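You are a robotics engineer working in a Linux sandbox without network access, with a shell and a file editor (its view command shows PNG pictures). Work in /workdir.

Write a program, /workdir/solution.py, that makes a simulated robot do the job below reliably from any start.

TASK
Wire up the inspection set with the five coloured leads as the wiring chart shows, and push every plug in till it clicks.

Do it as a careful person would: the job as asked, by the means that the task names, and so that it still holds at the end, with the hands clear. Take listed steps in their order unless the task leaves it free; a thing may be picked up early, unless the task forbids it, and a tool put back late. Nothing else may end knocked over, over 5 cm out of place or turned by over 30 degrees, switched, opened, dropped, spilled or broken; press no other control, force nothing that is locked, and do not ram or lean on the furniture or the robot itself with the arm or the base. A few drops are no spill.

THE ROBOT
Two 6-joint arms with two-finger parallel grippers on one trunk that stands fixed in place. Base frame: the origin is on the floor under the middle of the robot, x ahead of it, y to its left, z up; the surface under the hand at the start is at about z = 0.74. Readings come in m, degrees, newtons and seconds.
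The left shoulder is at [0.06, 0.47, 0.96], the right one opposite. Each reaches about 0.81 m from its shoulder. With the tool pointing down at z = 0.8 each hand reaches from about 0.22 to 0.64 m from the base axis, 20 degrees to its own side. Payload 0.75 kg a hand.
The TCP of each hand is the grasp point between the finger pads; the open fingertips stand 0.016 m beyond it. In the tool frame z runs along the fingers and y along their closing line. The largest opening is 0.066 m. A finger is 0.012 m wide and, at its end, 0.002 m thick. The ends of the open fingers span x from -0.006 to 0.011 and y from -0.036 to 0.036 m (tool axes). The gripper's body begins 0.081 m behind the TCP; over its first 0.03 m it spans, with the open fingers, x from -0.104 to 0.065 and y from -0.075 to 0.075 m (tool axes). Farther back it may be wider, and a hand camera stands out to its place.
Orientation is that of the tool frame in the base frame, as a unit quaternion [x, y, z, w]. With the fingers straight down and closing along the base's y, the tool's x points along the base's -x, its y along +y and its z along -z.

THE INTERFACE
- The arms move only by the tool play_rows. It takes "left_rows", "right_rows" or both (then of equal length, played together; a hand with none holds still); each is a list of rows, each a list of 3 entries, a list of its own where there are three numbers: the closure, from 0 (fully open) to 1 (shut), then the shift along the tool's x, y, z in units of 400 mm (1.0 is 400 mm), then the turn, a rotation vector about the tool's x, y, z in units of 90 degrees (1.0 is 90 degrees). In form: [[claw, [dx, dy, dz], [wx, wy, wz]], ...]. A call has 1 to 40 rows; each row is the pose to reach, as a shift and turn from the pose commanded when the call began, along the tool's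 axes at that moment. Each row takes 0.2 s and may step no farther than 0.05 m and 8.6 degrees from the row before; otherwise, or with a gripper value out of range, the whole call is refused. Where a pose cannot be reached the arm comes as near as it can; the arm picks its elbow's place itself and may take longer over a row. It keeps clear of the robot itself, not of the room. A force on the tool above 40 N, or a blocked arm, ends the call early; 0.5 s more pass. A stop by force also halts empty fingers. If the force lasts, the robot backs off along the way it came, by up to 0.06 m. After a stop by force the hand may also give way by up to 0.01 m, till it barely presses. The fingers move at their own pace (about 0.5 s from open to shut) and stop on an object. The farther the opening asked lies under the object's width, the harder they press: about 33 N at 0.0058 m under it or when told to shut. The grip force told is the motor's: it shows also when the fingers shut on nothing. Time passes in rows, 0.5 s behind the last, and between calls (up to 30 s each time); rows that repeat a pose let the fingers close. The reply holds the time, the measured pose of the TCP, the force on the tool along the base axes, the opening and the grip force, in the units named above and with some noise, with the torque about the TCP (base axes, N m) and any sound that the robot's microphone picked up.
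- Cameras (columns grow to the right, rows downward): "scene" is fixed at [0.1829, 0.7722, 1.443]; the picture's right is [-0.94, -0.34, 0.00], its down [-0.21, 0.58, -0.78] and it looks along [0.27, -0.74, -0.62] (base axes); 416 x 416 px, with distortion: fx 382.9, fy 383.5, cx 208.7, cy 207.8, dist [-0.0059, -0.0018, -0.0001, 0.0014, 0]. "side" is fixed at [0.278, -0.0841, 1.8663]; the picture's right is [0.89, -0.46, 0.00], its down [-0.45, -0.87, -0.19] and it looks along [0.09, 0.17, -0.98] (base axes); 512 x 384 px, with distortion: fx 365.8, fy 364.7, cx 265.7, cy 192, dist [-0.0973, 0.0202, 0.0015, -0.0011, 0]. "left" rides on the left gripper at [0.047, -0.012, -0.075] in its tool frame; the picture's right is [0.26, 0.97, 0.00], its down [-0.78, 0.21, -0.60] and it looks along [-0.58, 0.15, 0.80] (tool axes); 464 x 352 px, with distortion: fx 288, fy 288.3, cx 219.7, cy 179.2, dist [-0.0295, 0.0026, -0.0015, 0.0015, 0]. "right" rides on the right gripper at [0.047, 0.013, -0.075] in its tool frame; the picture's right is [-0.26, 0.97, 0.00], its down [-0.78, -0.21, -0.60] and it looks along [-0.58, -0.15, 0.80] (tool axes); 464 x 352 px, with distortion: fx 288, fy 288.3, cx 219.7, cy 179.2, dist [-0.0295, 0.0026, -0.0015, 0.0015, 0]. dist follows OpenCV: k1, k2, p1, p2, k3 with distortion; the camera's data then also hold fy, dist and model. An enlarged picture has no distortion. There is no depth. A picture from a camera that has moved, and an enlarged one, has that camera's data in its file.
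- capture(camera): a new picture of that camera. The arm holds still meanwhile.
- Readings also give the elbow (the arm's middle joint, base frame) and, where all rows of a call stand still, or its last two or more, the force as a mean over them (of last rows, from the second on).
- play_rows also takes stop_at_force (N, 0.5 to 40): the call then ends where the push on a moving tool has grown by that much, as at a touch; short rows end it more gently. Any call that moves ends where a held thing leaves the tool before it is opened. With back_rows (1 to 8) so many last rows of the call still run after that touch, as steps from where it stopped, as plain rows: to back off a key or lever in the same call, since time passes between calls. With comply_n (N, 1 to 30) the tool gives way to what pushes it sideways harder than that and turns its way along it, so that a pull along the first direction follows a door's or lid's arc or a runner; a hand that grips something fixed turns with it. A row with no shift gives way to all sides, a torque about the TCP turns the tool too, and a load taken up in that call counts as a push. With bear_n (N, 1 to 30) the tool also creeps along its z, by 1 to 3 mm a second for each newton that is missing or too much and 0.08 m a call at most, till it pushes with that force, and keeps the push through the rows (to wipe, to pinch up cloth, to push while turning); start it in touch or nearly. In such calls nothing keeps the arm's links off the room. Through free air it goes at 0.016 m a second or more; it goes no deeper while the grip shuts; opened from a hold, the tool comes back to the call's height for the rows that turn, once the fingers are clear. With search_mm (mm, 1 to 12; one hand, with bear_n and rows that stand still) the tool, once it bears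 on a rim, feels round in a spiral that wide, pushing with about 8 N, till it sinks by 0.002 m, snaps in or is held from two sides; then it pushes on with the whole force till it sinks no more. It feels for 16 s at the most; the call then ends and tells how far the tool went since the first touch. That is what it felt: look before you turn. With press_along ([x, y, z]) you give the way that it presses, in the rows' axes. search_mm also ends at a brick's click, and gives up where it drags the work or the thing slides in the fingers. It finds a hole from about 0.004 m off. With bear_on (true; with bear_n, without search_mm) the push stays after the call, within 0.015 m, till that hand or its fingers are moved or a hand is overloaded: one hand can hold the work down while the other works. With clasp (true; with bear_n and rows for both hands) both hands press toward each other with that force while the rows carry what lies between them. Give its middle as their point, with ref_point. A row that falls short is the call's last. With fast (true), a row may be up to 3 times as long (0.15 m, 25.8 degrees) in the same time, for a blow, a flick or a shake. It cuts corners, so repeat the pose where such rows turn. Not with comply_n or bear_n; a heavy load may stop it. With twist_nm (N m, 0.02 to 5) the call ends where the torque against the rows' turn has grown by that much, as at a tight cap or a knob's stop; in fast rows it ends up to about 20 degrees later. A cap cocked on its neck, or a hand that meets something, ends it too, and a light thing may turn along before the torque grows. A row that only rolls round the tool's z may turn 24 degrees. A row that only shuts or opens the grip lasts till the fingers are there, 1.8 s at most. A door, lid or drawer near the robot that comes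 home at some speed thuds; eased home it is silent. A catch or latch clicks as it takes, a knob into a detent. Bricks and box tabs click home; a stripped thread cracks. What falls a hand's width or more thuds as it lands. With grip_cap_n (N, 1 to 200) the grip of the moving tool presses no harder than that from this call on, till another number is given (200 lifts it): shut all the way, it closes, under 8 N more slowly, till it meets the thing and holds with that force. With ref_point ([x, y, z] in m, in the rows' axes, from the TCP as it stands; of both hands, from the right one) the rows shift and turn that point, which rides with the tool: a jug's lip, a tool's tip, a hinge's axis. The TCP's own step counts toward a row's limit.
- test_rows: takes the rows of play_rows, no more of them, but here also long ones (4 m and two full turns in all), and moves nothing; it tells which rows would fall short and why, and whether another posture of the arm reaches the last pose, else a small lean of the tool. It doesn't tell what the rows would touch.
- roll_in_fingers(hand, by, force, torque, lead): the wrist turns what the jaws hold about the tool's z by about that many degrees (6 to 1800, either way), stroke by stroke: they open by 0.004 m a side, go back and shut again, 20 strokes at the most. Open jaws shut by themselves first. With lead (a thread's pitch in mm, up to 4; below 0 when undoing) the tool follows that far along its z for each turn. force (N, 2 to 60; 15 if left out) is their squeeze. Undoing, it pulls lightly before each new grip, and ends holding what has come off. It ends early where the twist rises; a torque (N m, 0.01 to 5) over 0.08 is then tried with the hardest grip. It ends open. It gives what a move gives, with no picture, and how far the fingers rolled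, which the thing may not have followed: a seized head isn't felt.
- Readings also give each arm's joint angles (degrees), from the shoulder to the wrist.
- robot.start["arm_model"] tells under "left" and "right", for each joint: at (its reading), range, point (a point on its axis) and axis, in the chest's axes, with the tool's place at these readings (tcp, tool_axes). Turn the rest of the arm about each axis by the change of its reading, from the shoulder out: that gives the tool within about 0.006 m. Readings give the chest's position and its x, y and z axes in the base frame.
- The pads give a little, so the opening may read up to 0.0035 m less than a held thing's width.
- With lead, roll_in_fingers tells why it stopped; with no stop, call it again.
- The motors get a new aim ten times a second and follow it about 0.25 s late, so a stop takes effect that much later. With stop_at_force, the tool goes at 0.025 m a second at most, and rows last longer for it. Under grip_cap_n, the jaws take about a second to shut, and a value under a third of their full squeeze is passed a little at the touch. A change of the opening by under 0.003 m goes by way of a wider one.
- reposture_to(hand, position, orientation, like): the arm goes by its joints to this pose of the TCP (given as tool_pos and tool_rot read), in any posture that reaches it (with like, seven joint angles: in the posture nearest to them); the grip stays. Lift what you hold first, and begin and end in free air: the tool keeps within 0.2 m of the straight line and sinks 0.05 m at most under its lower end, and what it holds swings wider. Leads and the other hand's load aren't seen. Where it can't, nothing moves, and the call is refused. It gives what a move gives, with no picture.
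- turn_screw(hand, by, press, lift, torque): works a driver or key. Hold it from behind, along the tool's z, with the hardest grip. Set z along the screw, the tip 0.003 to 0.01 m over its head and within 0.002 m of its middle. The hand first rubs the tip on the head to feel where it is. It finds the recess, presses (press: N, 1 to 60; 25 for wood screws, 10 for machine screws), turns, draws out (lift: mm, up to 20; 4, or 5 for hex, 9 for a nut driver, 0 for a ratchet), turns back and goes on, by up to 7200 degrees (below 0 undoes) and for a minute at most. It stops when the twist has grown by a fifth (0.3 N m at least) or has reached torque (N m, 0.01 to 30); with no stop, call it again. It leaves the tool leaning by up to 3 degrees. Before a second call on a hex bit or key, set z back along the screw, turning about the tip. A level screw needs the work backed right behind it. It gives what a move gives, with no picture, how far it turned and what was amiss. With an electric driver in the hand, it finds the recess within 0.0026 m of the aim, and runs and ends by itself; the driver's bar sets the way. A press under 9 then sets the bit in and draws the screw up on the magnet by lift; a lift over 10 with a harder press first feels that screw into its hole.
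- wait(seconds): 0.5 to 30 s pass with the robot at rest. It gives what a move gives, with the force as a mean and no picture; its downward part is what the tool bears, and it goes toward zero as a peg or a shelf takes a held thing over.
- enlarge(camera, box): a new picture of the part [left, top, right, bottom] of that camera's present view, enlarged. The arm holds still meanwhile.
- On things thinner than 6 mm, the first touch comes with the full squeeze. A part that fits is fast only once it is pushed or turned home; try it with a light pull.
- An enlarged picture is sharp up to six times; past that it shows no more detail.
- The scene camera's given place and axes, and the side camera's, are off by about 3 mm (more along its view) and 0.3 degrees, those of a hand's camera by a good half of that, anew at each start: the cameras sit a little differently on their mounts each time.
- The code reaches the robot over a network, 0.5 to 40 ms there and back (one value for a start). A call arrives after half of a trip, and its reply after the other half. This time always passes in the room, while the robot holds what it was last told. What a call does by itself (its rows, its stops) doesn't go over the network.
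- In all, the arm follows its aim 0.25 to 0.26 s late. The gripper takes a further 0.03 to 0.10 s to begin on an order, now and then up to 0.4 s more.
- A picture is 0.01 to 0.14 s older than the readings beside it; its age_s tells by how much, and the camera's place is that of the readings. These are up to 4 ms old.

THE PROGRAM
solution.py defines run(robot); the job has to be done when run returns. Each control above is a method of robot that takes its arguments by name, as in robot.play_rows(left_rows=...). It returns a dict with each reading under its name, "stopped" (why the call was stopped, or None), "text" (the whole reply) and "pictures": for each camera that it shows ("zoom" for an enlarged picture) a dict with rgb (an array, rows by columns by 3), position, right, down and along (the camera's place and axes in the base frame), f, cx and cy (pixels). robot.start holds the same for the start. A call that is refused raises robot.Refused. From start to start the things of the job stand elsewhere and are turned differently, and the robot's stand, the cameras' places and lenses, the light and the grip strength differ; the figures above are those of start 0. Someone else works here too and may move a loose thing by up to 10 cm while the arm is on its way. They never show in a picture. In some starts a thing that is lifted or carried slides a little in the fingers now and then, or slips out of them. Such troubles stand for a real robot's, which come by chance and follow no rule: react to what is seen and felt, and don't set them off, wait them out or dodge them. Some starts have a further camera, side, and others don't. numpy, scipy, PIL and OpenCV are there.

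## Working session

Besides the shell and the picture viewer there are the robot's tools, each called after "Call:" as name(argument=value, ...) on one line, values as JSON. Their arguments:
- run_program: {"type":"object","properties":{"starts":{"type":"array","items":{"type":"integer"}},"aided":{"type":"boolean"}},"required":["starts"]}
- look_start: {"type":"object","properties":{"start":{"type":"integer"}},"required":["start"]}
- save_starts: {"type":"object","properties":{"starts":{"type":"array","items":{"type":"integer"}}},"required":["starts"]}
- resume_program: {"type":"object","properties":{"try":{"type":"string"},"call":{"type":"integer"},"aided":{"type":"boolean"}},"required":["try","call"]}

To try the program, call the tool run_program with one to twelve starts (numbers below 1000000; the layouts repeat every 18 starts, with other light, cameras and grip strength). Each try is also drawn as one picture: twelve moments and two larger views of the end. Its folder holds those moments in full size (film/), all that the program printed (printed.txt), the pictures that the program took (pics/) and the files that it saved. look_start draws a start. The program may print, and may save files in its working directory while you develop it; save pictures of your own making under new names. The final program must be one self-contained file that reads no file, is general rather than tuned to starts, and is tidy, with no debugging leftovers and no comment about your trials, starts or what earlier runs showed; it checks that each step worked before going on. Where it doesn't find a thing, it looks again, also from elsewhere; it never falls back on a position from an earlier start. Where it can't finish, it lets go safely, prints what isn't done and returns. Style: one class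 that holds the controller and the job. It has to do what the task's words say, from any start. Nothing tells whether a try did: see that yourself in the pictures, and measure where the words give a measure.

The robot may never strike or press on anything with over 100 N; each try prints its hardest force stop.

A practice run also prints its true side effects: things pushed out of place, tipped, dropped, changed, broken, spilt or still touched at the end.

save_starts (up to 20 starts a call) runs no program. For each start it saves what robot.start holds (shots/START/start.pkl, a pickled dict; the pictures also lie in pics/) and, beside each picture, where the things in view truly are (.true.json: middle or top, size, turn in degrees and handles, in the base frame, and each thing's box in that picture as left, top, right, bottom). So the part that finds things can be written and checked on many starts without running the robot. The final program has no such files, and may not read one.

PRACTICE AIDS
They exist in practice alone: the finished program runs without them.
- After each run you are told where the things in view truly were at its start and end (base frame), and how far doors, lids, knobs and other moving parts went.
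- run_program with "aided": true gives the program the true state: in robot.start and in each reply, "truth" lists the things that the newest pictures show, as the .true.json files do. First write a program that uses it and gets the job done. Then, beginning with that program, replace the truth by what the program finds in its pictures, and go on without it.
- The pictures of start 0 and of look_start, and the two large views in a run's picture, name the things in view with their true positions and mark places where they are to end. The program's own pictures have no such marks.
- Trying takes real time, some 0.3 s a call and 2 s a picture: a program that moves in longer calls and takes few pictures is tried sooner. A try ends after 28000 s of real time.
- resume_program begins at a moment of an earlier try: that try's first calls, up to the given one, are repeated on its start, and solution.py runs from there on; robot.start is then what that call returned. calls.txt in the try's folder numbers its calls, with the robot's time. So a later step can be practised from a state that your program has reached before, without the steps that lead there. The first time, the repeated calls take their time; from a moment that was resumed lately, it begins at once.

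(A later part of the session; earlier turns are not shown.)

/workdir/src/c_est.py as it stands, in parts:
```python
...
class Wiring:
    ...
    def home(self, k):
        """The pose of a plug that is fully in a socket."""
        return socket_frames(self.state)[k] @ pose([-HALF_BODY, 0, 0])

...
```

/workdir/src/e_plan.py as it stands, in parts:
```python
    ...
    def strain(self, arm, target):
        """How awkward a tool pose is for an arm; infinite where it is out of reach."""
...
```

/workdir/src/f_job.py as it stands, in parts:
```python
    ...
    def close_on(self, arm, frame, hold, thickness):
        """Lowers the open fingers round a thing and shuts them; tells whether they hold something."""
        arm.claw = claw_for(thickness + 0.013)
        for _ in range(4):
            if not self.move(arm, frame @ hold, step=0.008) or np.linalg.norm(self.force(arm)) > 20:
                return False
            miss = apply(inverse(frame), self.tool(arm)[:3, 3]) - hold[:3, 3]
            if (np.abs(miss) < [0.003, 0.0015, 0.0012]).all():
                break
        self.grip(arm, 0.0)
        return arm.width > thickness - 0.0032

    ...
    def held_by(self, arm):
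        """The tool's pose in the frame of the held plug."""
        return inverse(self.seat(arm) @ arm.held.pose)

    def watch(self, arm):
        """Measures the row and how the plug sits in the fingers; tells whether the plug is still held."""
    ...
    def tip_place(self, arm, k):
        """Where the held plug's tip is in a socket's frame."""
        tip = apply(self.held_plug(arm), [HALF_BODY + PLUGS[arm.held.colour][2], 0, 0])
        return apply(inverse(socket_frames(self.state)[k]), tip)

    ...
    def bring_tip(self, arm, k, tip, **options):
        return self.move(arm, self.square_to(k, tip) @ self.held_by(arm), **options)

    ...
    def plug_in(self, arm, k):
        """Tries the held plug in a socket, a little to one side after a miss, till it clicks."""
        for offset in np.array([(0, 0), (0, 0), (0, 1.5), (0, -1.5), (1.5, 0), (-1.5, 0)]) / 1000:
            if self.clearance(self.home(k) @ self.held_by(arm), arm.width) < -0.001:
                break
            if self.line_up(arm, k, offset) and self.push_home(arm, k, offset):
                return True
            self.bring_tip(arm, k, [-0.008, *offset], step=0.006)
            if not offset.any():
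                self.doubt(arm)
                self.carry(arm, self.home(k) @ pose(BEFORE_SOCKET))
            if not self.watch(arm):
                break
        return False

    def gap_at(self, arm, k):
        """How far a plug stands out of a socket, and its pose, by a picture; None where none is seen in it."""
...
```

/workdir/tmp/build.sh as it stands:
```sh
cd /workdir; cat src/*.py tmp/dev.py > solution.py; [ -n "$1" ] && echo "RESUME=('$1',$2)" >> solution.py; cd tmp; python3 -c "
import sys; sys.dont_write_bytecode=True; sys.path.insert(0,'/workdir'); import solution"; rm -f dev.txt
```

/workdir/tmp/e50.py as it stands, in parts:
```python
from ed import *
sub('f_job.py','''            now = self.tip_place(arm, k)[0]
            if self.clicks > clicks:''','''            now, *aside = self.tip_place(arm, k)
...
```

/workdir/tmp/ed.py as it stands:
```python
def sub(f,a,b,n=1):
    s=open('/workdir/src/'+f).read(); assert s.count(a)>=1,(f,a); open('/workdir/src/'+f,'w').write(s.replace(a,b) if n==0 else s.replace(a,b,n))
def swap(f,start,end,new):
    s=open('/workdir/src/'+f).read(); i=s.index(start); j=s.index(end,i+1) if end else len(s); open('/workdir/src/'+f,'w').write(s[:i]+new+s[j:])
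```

Call:
run_program(starts=[118,227,344,455,560,671], aided=true)

```text
start 118: the program ran to its end; ended at 1161 s after 653 calls; force stops 0; side effects: none; picture: runs/021_start118/film.png
truly, at the start (base frame, m): red lead middle [0.397, 0.283, 0.743]; red plug middle [0.513, 0.316, 0.747], turned -90.0 degrees; red plug middle [0.514, 0.252, 0.747], turned -90.0 degrees; white lead middle [0.288, 0.226, 0.743]; white plug middle [0.411, 0.228, 0.746], turned -105.0 degrees; white plug middle [0.395, 0.166, 0.746], turned -105.0 degrees; yellow lead middle [0.375, 0.127, 0.743]; yellow plug middle [0.497, 0.148, 0.746], turned -97.0 degrees; yellow plug middle [0.49, 0.084, 0.746], turned -97.0 degrees; green lead middle [0.281, -0.057, 0.743]; green plug middle [0.402, -0.071, 0.747], turned -112.0 degrees; green plug middle [0.378, -0.131, 0.747], turned -112.0 degrees; blue lead middle [0.367, -0.235, 0.743]; blue plug middle [0.486, -0.253, 0.746], turned -114.0 degrees; blue plug middle [0.46, -0.311, 0.746], turned -114.0 degrees
truly, at the end (base frame, m): red lead middle [0.415, 0.363, 0.761]; red plug middle [0.529, 0.415, 0.78], turned -90.0 degrees; red plug middle [0.529, 0.31, 0.78], turned -90.0 degrees; white lead middle [0.415, 0.198, 0.761]; white plug middle [0.531, 0.25, 0.78], turned -90.0 degrees; white plug middle [0.531, 0.145, 0.78], turned -90.0 degrees; yellow lead middle [0.427, -0.026, 0.761]; yellow plug middle [0.531, 0.085, 0.78], turned -90.0 degrees; yellow plug middle [0.531, -0.135, 0.78], turned -90.0 degrees; green lead middle [0.434, -0.102, 0.761]; green plug middle [0.531, 0.025, 0.78], turned -90.0 degrees; green plug middle [0.531, -0.23, 0.78], turned -90.0 degrees; blue lead middle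 [0.454, -0.192, 0.766]; blue plug middle [0.529, -0.035, 0.78], turned -90.0 degrees; blue plug middle [0.528, -0.35, 0.78], turned -91.0 degrees
All five leads are plugged in.
seated [0, 1, 2, 3, 4, 5, 6, 7, 8, 9]

start 227: the program ran to its end; ended at 934 s after 516 calls; force stops 0; side effects: none; picture: runs/021_start227/film.png
truly, at the start (base frame, m): red lead middle [0.293, 0.247, 0.743]; red plug middle [0.407, 0.287, 0.747], turned -86.0 degrees; red plug middle [0.412, 0.223, 0.747], turned -86.0 degrees; white lead middle [0.371, 0.056, 0.743]; white plug middle [0.451, 0.15, 0.746], turned -56.0 degrees; white plug middle [0.487, 0.097, 0.746], turned -56.0 degrees; yellow lead middle [0.297, -0.047, 0.743]; yellow plug middle [0.42, -0.047, 0.746], turned -105.0 degrees; yellow plug middle [0.403, -0.109, 0.746], turned -105.0 degrees; green lead middle [0.358, -0.275, 0.743]; green plug middle [0.461, -0.209, 0.747], turned -73.0 degrees; green plug middle [0.48, -0.27, 0.747], turned -73.0 degrees; blue lead middle [0.257, -0.392, 0.743]; blue plug middle [0.361, -0.332, 0.746], turned -75.0 degrees; blue plug middle [0.377, -0.394, 0.746], turned -75.0 degrees
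truly, at the end (base frame, m): red lead middle [0.415, 0.261, 0.761]; red plug middle [0.529, 0.315, 0.78], turned -90.0 degrees; red plug middle [0.529, 0.21, 0.78], turned -90.0 degrees; white lead middle [0.415, 0.099, 0.761]; white plug middle [0.531, 0.15, 0.78], turned -90.0 degrees; white plug middle [0.531, 0.045, 0.78], turned -90.0 degrees; yellow lead middle [0.427, -0.125, 0.761]; yellow plug middle [0.531, -0.015, 0.78], turned -90.0 degrees; yellow plug middle [0.531, -0.235, 0.78], turned -90.0 degrees; green lead middle [0.434, -0.202, 0.761]; green plug middle [0.531, -0.075, 0.78], turned -90.0 degrees; green plug middle [0.53, -0.33, 0.78], turned -90.0 degrees; blue lead middle [0.452, -0.292, 0.77]; blue plug middle [0.528, -0.135, 0.78], turned -90.0 degrees; blue plug middle [0.528, -0.45, 0.78], turned -90.0 degrees; screw-in filter middle [0.34, 0.61, 0.746], turned -90.0 degrees
All five leads are plugged in.
seated [0, 1, 2, 3, 4, 5, 6, 7, 8, 9]

start 344: the program ran to its end; ended at 1040 s after 560 calls; force stops 0; side effects: none; picture: runs/021_start344/film.png
truly, at the start (base frame, m): red lead middle [0.375, 0.518, 0.743]; red plug middle [0.493, 0.545, 0.747], turned -92.0 degrees; red plug middle [0.491, 0.481, 0.747], turned -92.0 degrees; white lead middle [0.408, 0.306, 0.743]; white plug middle [0.514, 0.368, 0.746], turned -75.0 degrees; white plug middle [0.531, 0.306, 0.746], turned -75.0 degrees; yellow lead middle [0.35, 0.113, 0.743]; yellow plug middle [0.473, 0.116, 0.746], turned -104.0 degrees; yellow plug middle [0.458, 0.054, 0.746], turned -104.0 degrees; green lead middle [0.342, -0.039, 0.743]; green plug middle [0.463, -0.022, 0.747], turned -97.0 degrees; green plug middle [0.455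, -0.085, 0.747], turned -97.0 degrees; blue lead middle [0.347, -0.146, 0.743]; blue plug middle [0.467, -0.137, 0.746], turned -101.0 degrees; blue plug middle [0.455, -0.2, 0.746], turned -101.0 degrees
truly, at the end (base frame, m): red lead middle [0.415, 0.462, 0.762]; red plug middle [0.529, 0.515, 0.78], turned -90.0 degrees; red plug middle [0.529, 0.41, 0.78], turned -90.0 degrees; white lead middle [0.415, 0.296, 0.761]; white plug middle [0.531, 0.35, 0.78], turned -90.0 degrees; white plug middle [0.531, 0.245, 0.78], turned -90.0 degrees; yellow lead middle [0.429, 0.079, 0.76]; yellow plug middle [0.531, 0.185, 0.78], turned -90.0 degrees; yellow plug middle [0.531, -0.035, 0.78], turned -90.0 degrees; green lead middle [0.434, -0.002, 0.761]; green plug middle [0.53, 0.125, 0.78], turned -90.0 degrees; green plug middle [0.531, -0.13, 0.78], turned -90.0 degrees; blue lead middle [0.453, -0.093, 0.769]; blue plug middle [0.528, 0.064, 0.78], turned -89.0 degrees; blue plug middle [0.529, -0.25, 0.78], turned -90.0 degrees
All five leads are plugged in.
seated [0, 1, 2, 3, 4, 5, 6, 7, 8, 9]

start 455: the program ran to its end; ended at 1006 s after 544 calls; force stops 0; side effects: none; picture: runs/021_start455/film.png
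truly, at the start (base frame, m): red lead middle [0.263, 0.415, 0.743]; red plug middle [0.377, 0.377, 0.747], turned -124.0 degrees; red plug middle [0.341, 0.324, 0.747], turned -124.0 degrees; white lead middle [0.396, 0.217, 0.743]; white plug middle [0.499, 0.284, 0.746], turned -72.0 degrees; white plug middle [0.518, 0.223, 0.746], turned -72.0 degrees; yellow lead middle [0.372, -0.012, 0.743]; yellow plug middle [0.48, 0.046, 0.746], turned -77.0 degrees; yellow plug middle [0.494, -0.017, 0.746], turned -77.0 degrees; green lead middle [0.366, -0.115, 0.743]; green plug middle [0.486, -0.088, 0.747], turned -93.0 degrees; green plug middle [0.483, -0.152, 0.747], turned -93.0 degrees; blue lead middle [0.334, -0.261, 0.743]; blue plug middle [0.446, -0.307, 0.746], turned -128.0 degrees; blue plug middle [0.407, -0.357, 0.746], turned -128.0 degrees
truly, at the end (base frame, m): red lead middle [0.415, 0.361, 0.762]; red plug middle [0.529, 0.415, 0.78], turned -90.0 degrees; red plug middle [0.529, 0.31, 0.78], turned -90.0 degrees; white lead middle [0.415, 0.197, 0.761]; white plug middle [0.531, 0.25, 0.78], turned -90.0 degrees; white plug middle [0.531, 0.145, 0.78], turned -90.0 degrees; yellow lead middle [0.427, -0.025, 0.761]; yellow plug middle [0.531, 0.085, 0.78], turned -89.0 degrees; yellow plug middle [0.531, -0.135, 0.78], turned -90.0 degrees; green lead middle [0.436, -0.104, 0.76]; green plug middle [0.531, 0.025, 0.78], turned -90.0 degrees; green plug middle [0.53, -0.23, 0.78], turned -91.0 degrees; blue lead middle [0.452, -0.192, 0.77]; blue plug middle [0.528, -0.035, 0.78], turned -90.0 degrees; blue plug middle [0.528, -0.35, 0.78], turned -91.0 degrees; screw-in filter middle [0.34, 0.71, 0.746], turned -90.0 degrees
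All five leads are plugged in.
seated [0, 1, 2, 3, 4, 5, 6, 7, 8, 9]

start 560: the program ran to its end; ended at 1008 s after 549 calls; force stops 0; side effects: none; picture: runs/021_start560/film.png
truly, at the start (base frame, m): red lead middle [0.375, 0.518, 0.743]; red plug middle [0.493, 0.545, 0.747], turned -92.0 degrees; red plug middle [0.491, 0.481, 0.747], turned -92.0 degrees; white lead middle [0.408, 0.306, 0.743]; white plug middle [0.514, 0.368, 0.746], turned -75.0 degrees; white plug middle [0.531, 0.306, 0.746], turned -75.0 degrees; yellow lead middle [0.35, 0.113, 0.743]; yellow plug middle [0.473, 0.116, 0.746], turned -104.0 degrees; yellow plug middle [0.458, 0.054, 0.746], turned -104.0 degrees; green lead middle [0.342, -0.039, 0.743]; green plug middle [0.463, -0.022, 0.747], turned -97.0 degrees; green plug middle [0.455, -0.085, 0.747], turned -97.0 degrees; blue lead middle [0.347, -0.146, 0.743]; blue plug middle [0.467, -0.137, 0.746], turned -101.0 degrees; blue plug middle [0.455, -0.2, 0.746], turned -101.0 degrees
truly, at the end (base frame, m): red lead middle [0.415, 0.461, 0.762]; red plug middle [0.529, 0.515, 0.78], turned -90.0 degrees; red plug middle [0.529, 0.41, 0.78], turned -90.0 degrees; white lead middle [0.415, 0.296, 0.761]; white plug middle [0.531, 0.35, 0.78], turned -90.0 degrees; white plug middle [0.531, 0.245, 0.78], turned -90.0 degrees; yellow lead middle [0.429, 0.079, 0.76]; yellow plug middle [0.531, 0.185, 0.78], turned -90.0 degrees; yellow plug middle [0.531, -0.035, 0.78], turned -90.0 degrees; green lead middle [0.434, -0.001, 0.761]; green plug middle [0.53, 0.125, 0.78], turned -90.0 degrees; green plug middle [0.531, -0.13, 0.78], turned -90.0 degrees; blue lead middle [0.453, -0.092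, 0.769]; blue plug middle [0.528, 0.065, 0.78], turned -90.0 degrees; blue plug middle [0.529, -0.25, 0.78], turned -90.0 degrees
All five leads are plugged in.
seated [0, 1, 2, 3, 4, 5, 6, 7, 8, 9]

start 671: the program ran to its end; ended at 1041 s after 551 calls; force stops 0; side effects: none; picture: runs/021_start671/film.png
truly, at the start (base frame, m): red lead middle [0.263, 0.415, 0.743]; red plug middle [0.377, 0.377, 0.747], turned -124.0 degrees; red plug middle [0.341, 0.324, 0.747], turned -124.0 degrees; white lead middle [0.396, 0.217, 0.743]; white plug middle [0.499, 0.284, 0.746], turned -72.0 degrees; white plug middle [0.518, 0.223, 0.746], turned -72.0 degrees; yellow lead middle [0.372, -0.012, 0.743]; yellow plug middle [0.48, 0.046, 0.746], turned -77.0 degrees; yellow plug middle [0.494, -0.017, 0.746], turned -77.0 degrees; green lead middle [0.366, -0.115, 0.743]; green plug middle [0.486, -0.088, 0.747], turned -93.0 degrees; green plug middle [0.483, -0.152, 0.747], turned -93.0 degrees; blue lead middle [0.334, -0.261, 0.743]; blue plug middle [0.446, -0.307, 0.746], turned -128.0 degrees; blue plug middle [0.407, -0.357, 0.746], turned -128.0 degrees
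truly, at the end (base frame, m): red lead middle [0.415, 0.361, 0.761]; red plug middle [0.529, 0.415, 0.78], turned -90.0 degrees; red plug middle [0.529, 0.31, 0.78], turned -90.0 degrees; white lead middle [0.415, 0.196, 0.761]; white plug middle [0.531, 0.25, 0.78], turned -90.0 degrees; white plug middle [0.531, 0.145, 0.78], turned -90.0 degrees; yellow lead middle [0.427, -0.025, 0.761]; yellow plug middle [0.531, 0.085, 0.78], turned -90.0 degrees; yellow plug middle [0.531, -0.135, 0.78], turned -91.0 degrees; green lead middle [0.436, -0.104, 0.76]; green plug middle [0.53, 0.025, 0.78], turned -90.0 degrees; green plug middle [0.53, -0.23, 0.78], turned -90.0 degrees; blue lead middle [0.452, -0.192, 0.77]; blue plug middle [0.528, -0.035, 0.78], turned -90.0 degrees; blue plug middle [0.529, -0.35, 0.78], turned -90.0 degrees; screw-in filter middle [0.34, 0.71, 0.746], turned -90.0 degrees
All five leads are plugged in.
seated [0, 1, 2, 3, 4, 5, 6, 7, 8, 9]
```

```bash
cd /workdir; for s in 118 227 344 455 560 671; do echo "== $s"; python3 tmp/sum.py 021_start$s | grep -vE '^[0-9]+ k. see. @\S+ snap[0-9]+ gap\S+ =>T' | cut -c1-200; done; ls runs/021_start118; head -5 runs/021_start118/calls.txt
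```

```text
== 118
179 k6 seeR @r(488,-256,4) PUSH_HOME [2.44 1.95 3.88] LINE_UP [-3.48 -2.81 -4.16] PUSH_HOME [2.03 0.39 3. ] PUSH_HOME [2.6 0.07 0.44] PUSH_HOME [ 8.22 0.88 -5.22] rest(471,-60,52) =>F
397 k7 seeL @l(486,84,-6) rest(351,40,52) =>T
469 k4 seeL @l(364,86,74) LINE_UP [-0.43 -1.56 2.97] snap15 gap-0.2 =>T
  gap0.2 gap0.5 gap-0.4 gap-0.5 gap-0.4 gap-0.4 gap-0.2 gap-0.7 gap-0.5 gap0.6 seated [0, 1, 2, 3, 4, 5, 6, 7, 8, 9]
== 227
50 k3 seeL @l(484,95,34) m0.35 snap13 gap-0.2 =>T
124 k4 seeR @r(421,-49,-16) FAR135 snap14 gap-0.7 =>T
278 k7 seeR @r(414,-129,-50) cov99 dragT =>T
305 k7 seeR @r(347,-129,-79) PUSH_HOME [ 1.99 -2.95 -3.22] snap10 gap-0.5 =>T
  gap0.0 gap0.7 gap-0.5 gap-0.1 gap-1.0 gap-0.6 gap-0.5 gap-0.7 gap-0.5 gap0.3 seated [0, 1, 2, 3, 4, 5, 6, 7, 8, 9]
== 344
92 k5 seeL @l(465,-26,-8) LINE_UP [-0.98 -2.48 3.09] snap14 gap0.2 =>T
151 k7 seeL @l(464,48,-29) rest(397,60,52) =>T
177 k7 seeR @r(415,55,14) FAR192 snap12 gap-1.0 =>T
217 k6 seeR @r(468,-142,-12) rest(377,-80,-52) =>T
  gap0.0 gap0.5 gap-0.2 gap0.1 gap0.1 gap-0.0 gap0.6 gap-0.7 gap-0.6 gap0.3 seated [0, 1, 2, 3, 4, 5, 6, 7, 8, 9]
== 455
94 k4 seeL @l(483,47,13) FAR107 snap11 gap0.6 =>T
178 k5 seeR @r(493,-89,19) cov12 dragT =>T
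200 k5 seeR @r(479,-48,41) rest(436,-60,-52) =>T
  gap0.3 gap0.4 gap0.2 gap-0.3 gap0.5 gap0.1 gap-0.3 gap-0.3 gap-0.2 gap0.1 seated [0, 1, 2, 3, 4, 5, 6, 7, 8, 9]
== 560
134 k7 seeL @l(463,49,-29) rest(398,60,52) =>T
200 k6 seeR @r(468,-143,-12) rest(377,-80,-52) =>T
353 k3 seeL @l(533,298,14) m0.45 snap14 gap-0.5 =>T
  gap0.5 gap0.6 gap0.1 gap-0.4 gap0.3 gap-0.2 gap0.1 gap-0.4 gap-0.5 gap0.3 seated [0, 1, 2, 3, 4, 5, 6, 7, 8, 9]
== 671
181 k5 seeR @r(493,-89,19) cov19 dragT =>T
203 k5 seeR @r(479,-49,41) rest(436,-60,-52) =>T
229 k5 seeR @r(457,-64,7) cov2 snap16 gap-0.7 =>T
  gap0.1 gap0.5 gap-0.2 gap-0.5 gap0.2 gap-0.6 gap-0.8 gap-1.0 gap-1.0 gap-0.3 seated [0, 1, 2, 3, 4, 5, 6, 7, 8, 9]
calls.txt
dev.txt
film
film.png
log.pkl
pics
printed.txt
solution.py
1 0.8 s reposture_to
2 4.8 s play_rows
3 5.5 s reposture_to
4 9.7 s play_rows
5 13.2 s play_rows
```

```bash
cd /workdir; awk '/^wire 179/,/^=wire 179/' runs/021_start118/dev.txt | cut -c1-150 | sed 's/  */ /g' | head -120
```

```text
wire 179 6
 mv 179 l wire err [-2.8 0.8 7.2] F [2.5, -1.7, -0.4] q [ 20. -18. 123. -2. 68. 22.]
 mv 180 r wire err [-0.2 -0.3 -3.4] F [-7.1, -2.6, 0.0] q [26. 33. 65. 0. 90. 29.]
 note_plugs 181-183 r -> n b(485,-256,4)
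 mv 184 r wire err [-0.8 0. -3. ] F [1.5, 0.7, 0.6] q [ 40. 14. 124. -64. 20. 91.]
 mv 185 r wire err [ 0.3 -0. 4. ] F [-0.2, -0.9, 0.8] q [ 40. 20. 126. -82. 17. 111.]
 sight_plug 186-186 r blue (485,-256,4) 0.0150 -> [n (488,-256,4)] 
 cover 186 0
 mv 187 r wire err [ 0.2 1.3 -0.7] F [-3.1, -1.5, 2.3] q [ 37. 29. 118. -90. 15. 116.]
 sight_plug 188-188 r blue (488,-256,4) 0.0060 -> [n (487,-256,4)] 
 mv 189 r close_on err [0.3 1.3 0.1] F [-3.6, -2.0, 3.2] q [ 35. 34. 115. -94. 14. 119.]
 close_on 189-190 r (487,-256,4) (-4,0,180) 0.0170 -> True 0.0162
 mv 191 r wire err [-1.4 -2.5 -5.5] F [-0.1, -0.5, -2.7] q [ 35. 26. 115. -66. 17. 90.]
 watch 192-193 r -> True m0.93 grip [ 4.4 -0.5 12.1] tilt 34.3 w0.0162
 mv 194 r carry err [ 1. -1.5 0.6] F [-3.7, -6.6, 0.3] q [ 55. 49. 64. -40. 50. 79.]
 carry 194-194 r (494,-37,-0) -> True 
 watch 195-196 r -> True m0.73 grip [ 5.9 0.1 14.7] tilt 15.0 w0.0162
 mv 197 r line_up err [-0.5 0.1 -1.3] F [-6.8, -8.3, 0.5] q [ 50. 63. 39. -17. 67. 58.]
 watch 198-199 r -> True m0.93 grip [ 5.6 -0.3 14.9] tilt 14.7 w0.0162
 mv 200 r line_up err [ 0.4 0.3 -0.6] F [-5.8, -8.1, 1.0] q [ 49. 65. 34. -16. 70. 57.]
 watch 201-202 r -> True m1.00 grip [ 5.2 -0.3 15.1] tilt 13.9 w0.0162
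 mv 203 r line_up err [ 0.8 -1.1 0.9] F [-7.4, -8.1, 1.1] q [ 49. 67. 29. -16. 73. 56.]
 mv 204 r line_up err [-1.3 -1.4 -7.5] F [3.7, 3.8, 0.2] q [ 49. 68. 30. -15. 72. 56.]
 mv 205 r line_up err [-1.2 0.1 -3.6] F [3.0, 3.6, -1.3] q [ 49. 68. 29. -15. 73. 55.]
 mv 206 r line_up err [ 0.1 -0.5 0.5] F [-1.1, -1.6, -2.6] q [ 49. 67. 29. -15. 73. 56.]
 line_up 197-206 r 6 [0. 0.] -> True [-1.97 -0.51 0.43]
 mv 207 r push_home err [ 0.1 -1.4 3.5] F [-9.4, -8.6, 0.3] q [ 48. 68. 27. -15. 74. 55.]
 mv 208 r push_home err [-3.4 1.8 3.9] F [-13.0, -7.3, 2.6] q [ 48. 70. 23. -15. 76. 54.]
 push_home 207-208 r 6 [0. 0.] -> False [2.44 1.95 3.88]
 mv 209 r wire err [ 0.1 0.7 -3.2] F [7.7, 8.2, -2.2] q [ 49. 66. 32. -15. 72. 56.]
 mv 210 r carry err [ 0.4 -0.5 2.8] F [6.4, 7.2, -2.2] q [ 50. 59. 38. -15. 72. 57.]
 carry 210-210 r (494,-36,-0) -> True 
 watch 211-212 r -> True m0.95 grip [ 5.3 -0.2 15. ] tilt 13.9 w0.0161
 mv 213 r line_up err [2.1 1.3 9.8] F [-0.2, -0.5, 1.6] q [ 49. 63. 36. -16. 70. 57.]
 watch 214-215 r -> True m1.00 grip [ 5.4 -0.3 15.3] tilt 13.7 w0.0161
 mv 216 r line_up err [-0.9 0.4 -0.8] F [-5.3, -5.4, -0.2] q [ 49. 66. 31. -15. 72. 56.]
 watch 217-218 r -> True m0.95 grip [ 5.4 -0.1 15.1] tilt 14.0 w0.0161
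 mv 219 r line_up err [ 1.1 -1. -1.5] F [-7.4, -7.7, 0.6] q [ 49. 68. 28. -15. 74. 55.]
 mv 220 r line_up err [-2.1 0. -1.2] F [7.6, 8.8, -2.3] q [ 49. 67. 30. -16. 73. 55.]
 mv 221 r line_up err [-0.3 1.1 1.2] F [-6.1, -7.7, 0.5] q [ 49. 67. 29. -15. 73. 55.]
 mv 222 r line_up err [-1.1 -2.8 -4. ] F [0.4, -0.5, 1.2] q [ 49. 68. 29. -16. 74. 55.]
 line_up 213-222 r 6 [0. 0.] -> False [-3.48 -2.81 -4.16]
 mv 223 r wire err [-0.4 -0.5 -0. ] F [7.3, 8.7, -0.9] q [ 49. 66. 33. -16. 72. 56.]
 mv 224 r carry err [-1.7 -1.6 2.6] F [6.6, 8.8, -1.3] q [ 50. 59. 39. -16. 72. 57.]
 carry 224-224 r (494,-36,-0) -> True 
 watch 225-226 r -> True m1.00 grip [ 5.6 0. 15. ] tilt 13.7 w0.0161
 mv 227 r line_up err [0.6 0.9 1.7] F [-5.8, -6.5, 1.2] q [ 49. 64. 35. -16. 70. 56.]
 watch 228-229 r -> True m1.00 grip [ 5.3 0. 15.2] tilt 13.9 w0.0161
 mv 230 r line_up err [ 0.1 0.8 -0.7] F [-6.4, -8.3, 0.8] q [ 49. 66. 31. -15. 72. 56.]
 watch 231-232 r -> True m0.98 grip [ 5.6 -0.1 15.3] tilt 13.8 w0.0161
 mv 233 r line_up err [ 1.5 0.4 -0.6] F [-6.7, -7.9, -0.3] q [ 49. 69. 26. -15. 75. 55.]
 mv 234 r line_up err [0.2 1.2 0.8] F [4.5, 4.6, -2.2] q [ 49. 69. 26. -15. 75. 55.]
 mv 235 r line_up err [-0.3 -1.9 4.8] F [8.0, 8.9, -2.0] q [ 49. 67. 30. -15. 74. 55.]
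 mv 236 r line_up err [-0.7 0.5 -1. ] F [-6.7, -7.8, -0.2] q [ 49. 68. 28. -15. 74. 55.]
 line_up 227-236 r 6 [0. 1.5] -> True [-2.82 0.55 0.44]
 mv 237 r push_home err [0.9 0.3 1.5] F [-1.4, 0.2, 0.9] q [ 48. 69. 25. -15. 76. 55.]
 push_home 237-237 r 6 [0. 1.5] -> False [2.03 0.39 3. ]
 mv 238 r wire err [-1.6 -1.5 -3.3] F [7.9, 8.7, -2.1] q [ 49. 65. 33. -16. 72. 56.]
 watch 239-240 r -> True m0.88 grip [ 5.5 -0.2 14.8] tilt 14.0 w0.0161
 mv 241 r line_up err [-0.7 -0.7 -0.8] F [6.8, 9.4, -2.3] q [ 49. 64. 36. -16. 69. 57.]
 watch 242-243 r -> True m0.95 grip [ 5.4 -0.2 15.1] tilt 13.8 w0.0161
 mv 244 r line_up err [1.1 1.3 1. ] F [-6.6, -7.7, 0.9] q [ 49. 67. 29. -15. 73. 55.]
 watch 245-246 r -> True m0.95 grip [ 5.7 -0.1 15.3] tilt 13.8 w0.0161
 mv 247 r line_up err [-0.8 -0. -0.8] F [1.9, 3.1, 0.7] q [ 49. 68. 28. -15. 74. 55.]
 mv 248 r line_up err [-0.5 -0.5 -1.8] F [3.3, 3.6, 0.4] q [ 49. 68. 28. -15. 73. 55.]
 mv 249 r line_up err [-0.1 -1.1 -1.6] F [-5.3, -6.2, -0.5] q [ 49. 68. 28. -15. 73. 55.]
 mv 250 r line_up err [ 1. -0.4 1.7] F [2.7, 2.7, 0.6] q [ 49. 68. 28. -15. 74. 55.]
 line_up 241-250 r 6 [ 0. -1.5] -> True [-1.17 -0.31 0.19]
 mv 251 r push_home err [-0.1 -0.1 2. ] F [-8.9, -7.5, 0.1] q [ 48. 70. 25. -15. 75. 54.]
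 push_home 251-251 r 6 [ 0. -1.5] -> False [2.6 0.07 0.44]
 mv 252 r wire err [ 0.4 -0.2 0.5] F [5.7, 5.9, -1.0] q [ 49. 66. 32. -15. 71. 56.]
 watch 253-254 r -> True m0.95 grip [ 5.6 0. 14.8] tilt 16.4 w0.0161
 mv 255 r line_up err [ 0.3 -0.9 0.3] F [7.1, 8.5, -2.2] q [ 50. 62. 40. -18. 66. 58.]
 watch 256-257 r -> True m0.98 grip [ 5.5 0.1 15. ] tilt 16.2 w0.0161
 mv 258 r line_up err [ 1.3 -0.6 1.9] F [-6.2, -7.4, 0.8] q [ 50. 64. 35. -18. 69. 57.]
 watch 259-260 r -> True m0.95 grip [ 5.6 -0.1 15. ] tilt 16.3 w0.0161
 mv 261 r line_up err [-0.5 -0.3 -0. ] F [-6.6, -8.7, 0.6] q [ 49. 65. 34. -18. 69. 57.]
 line_up 255-261 r 6 [1.5 0. ] -> True [-2.56 1.16 -0.05]
 mv 262 r push_home err [ 0.3 -0.3 -0.2] F [-7.2, -7.7, 2.1] q [ 49. 67. 31. -17. 70. 56.]
 mv 263 r push_home err [-2.1 -0.3 -0.3] F [-10.6, -10.3, 2.7] q [ 49. 69. 27. -17. 73. 56.]
 mv 264 r push_home err [-2.8 -0.3 -0.5] F [-13.7, -13.1, 4.3] q [ 49. 69. 26. -17. 74. 55.]
 mv 265 r push_home err [-1.6 -0.5 -2.9] F [-16.4, -11.0, 2.4] q [ 49. 71. 23. -18. 75. 55.]
 mv 266 r push_home err [-2.1 -0.4 -5.1] F [-6.0, 2.0, 10.6] q [ 49. 71. 23. -17. 74. 55.]
 push_home 262-266 r 6 [1.5 0. ] -> False [ 8.22 0.88 -5.22]
 mv 267 r wire err [-0.1 -0. -2.8] F [7.1, 8.7, -2.4] q [ 50. 65. 35. -18. 69. 57.]
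 watch 268-269 r -> True m0.90 grip [ 6.5 -0.1 14.2] tilt 8.7 w0.0161
 mv 270 r wire err [-0.7 0.1 1.6] F [7.4, 8.2, -2.1] q [ 51. 59. 44. -19. 66. 59.]
 resting_place 271-270 r 6 -> (471,-60,52) 
 mv 271 r carry err [-2.3 -1.8 0.7] F [0.6, 0.0, -2.7] q [46. 49. 57. -4. 63. -2.]
 carry 271-271 r (471,-60,52) -> True 
 mv 272 r carry err [ 0.3 -0.4 -2.3] F [0.6, 1.6, 0.6] q [46. 51. 58. -4. 60. -2.]
 carry 272-272 r (471,-60,52) -> True 
 mv 273 r carry err [2. 1.7 1.3] F [-2.3, -1.5, 2.0] q [46. 56. 58. -4. 55. -2.]
 carry 273-273 r (471,-60,52) -> True 
 mv 276 r let_go err [-0.2 0.5 -1.2] F [3.6, 4.7, -2.5] q [47. 50. 60. -4. 58. -2.]
 let_go 274-276 r -> None 
 put_down 272-276 r (471,-60,52) -> None 
=wire 179-276 -> False 
```

```bash
cd /workdir/tmp; cat > e51.py <<'EOF'
from ed import *
sub('f_job.py','''        for _ in range(4):
            self.bring_tip(arm, k, [-0.002, *offset])
            if np.linalg.norm(self.tip_place(arm, k)[1:] - offset) < 0.0008:
                break
        return np.linalg.norm(self.tip_place(arm, k)[1:] - offset) < 0.003
''','''        for tolerance in (0.0008, 0.0008, 0.001, 0.0014, 0.0018, 0.0022, 0.003):
            self.bring_tip(arm, k, [-0.002, *offset])
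            if np.linalg.norm(self.tip_place(arm, k)[1:] - offset) < tolerance:
                return True
        return False
''')
sub('f_job.py','''            if not self.watch(arm):
                break
        return False

    def gap_at''','''            if not self.watch(arm) or self.strain(arm, self.home(k) @ self.held_by(arm)) == np.inf:
                break
        return False

    def gap_at''')
EOF
python3 e51.py; cd ..; sh tmp/build.sh; python3 tmp/lint.py;  cat src/*.py | awk 'length>120'
```

```text
unused top ['run']
unused meth ['__init__']
unread attrs []
unknown self set()
anchor unused {None} undefined set() shadows set()
```

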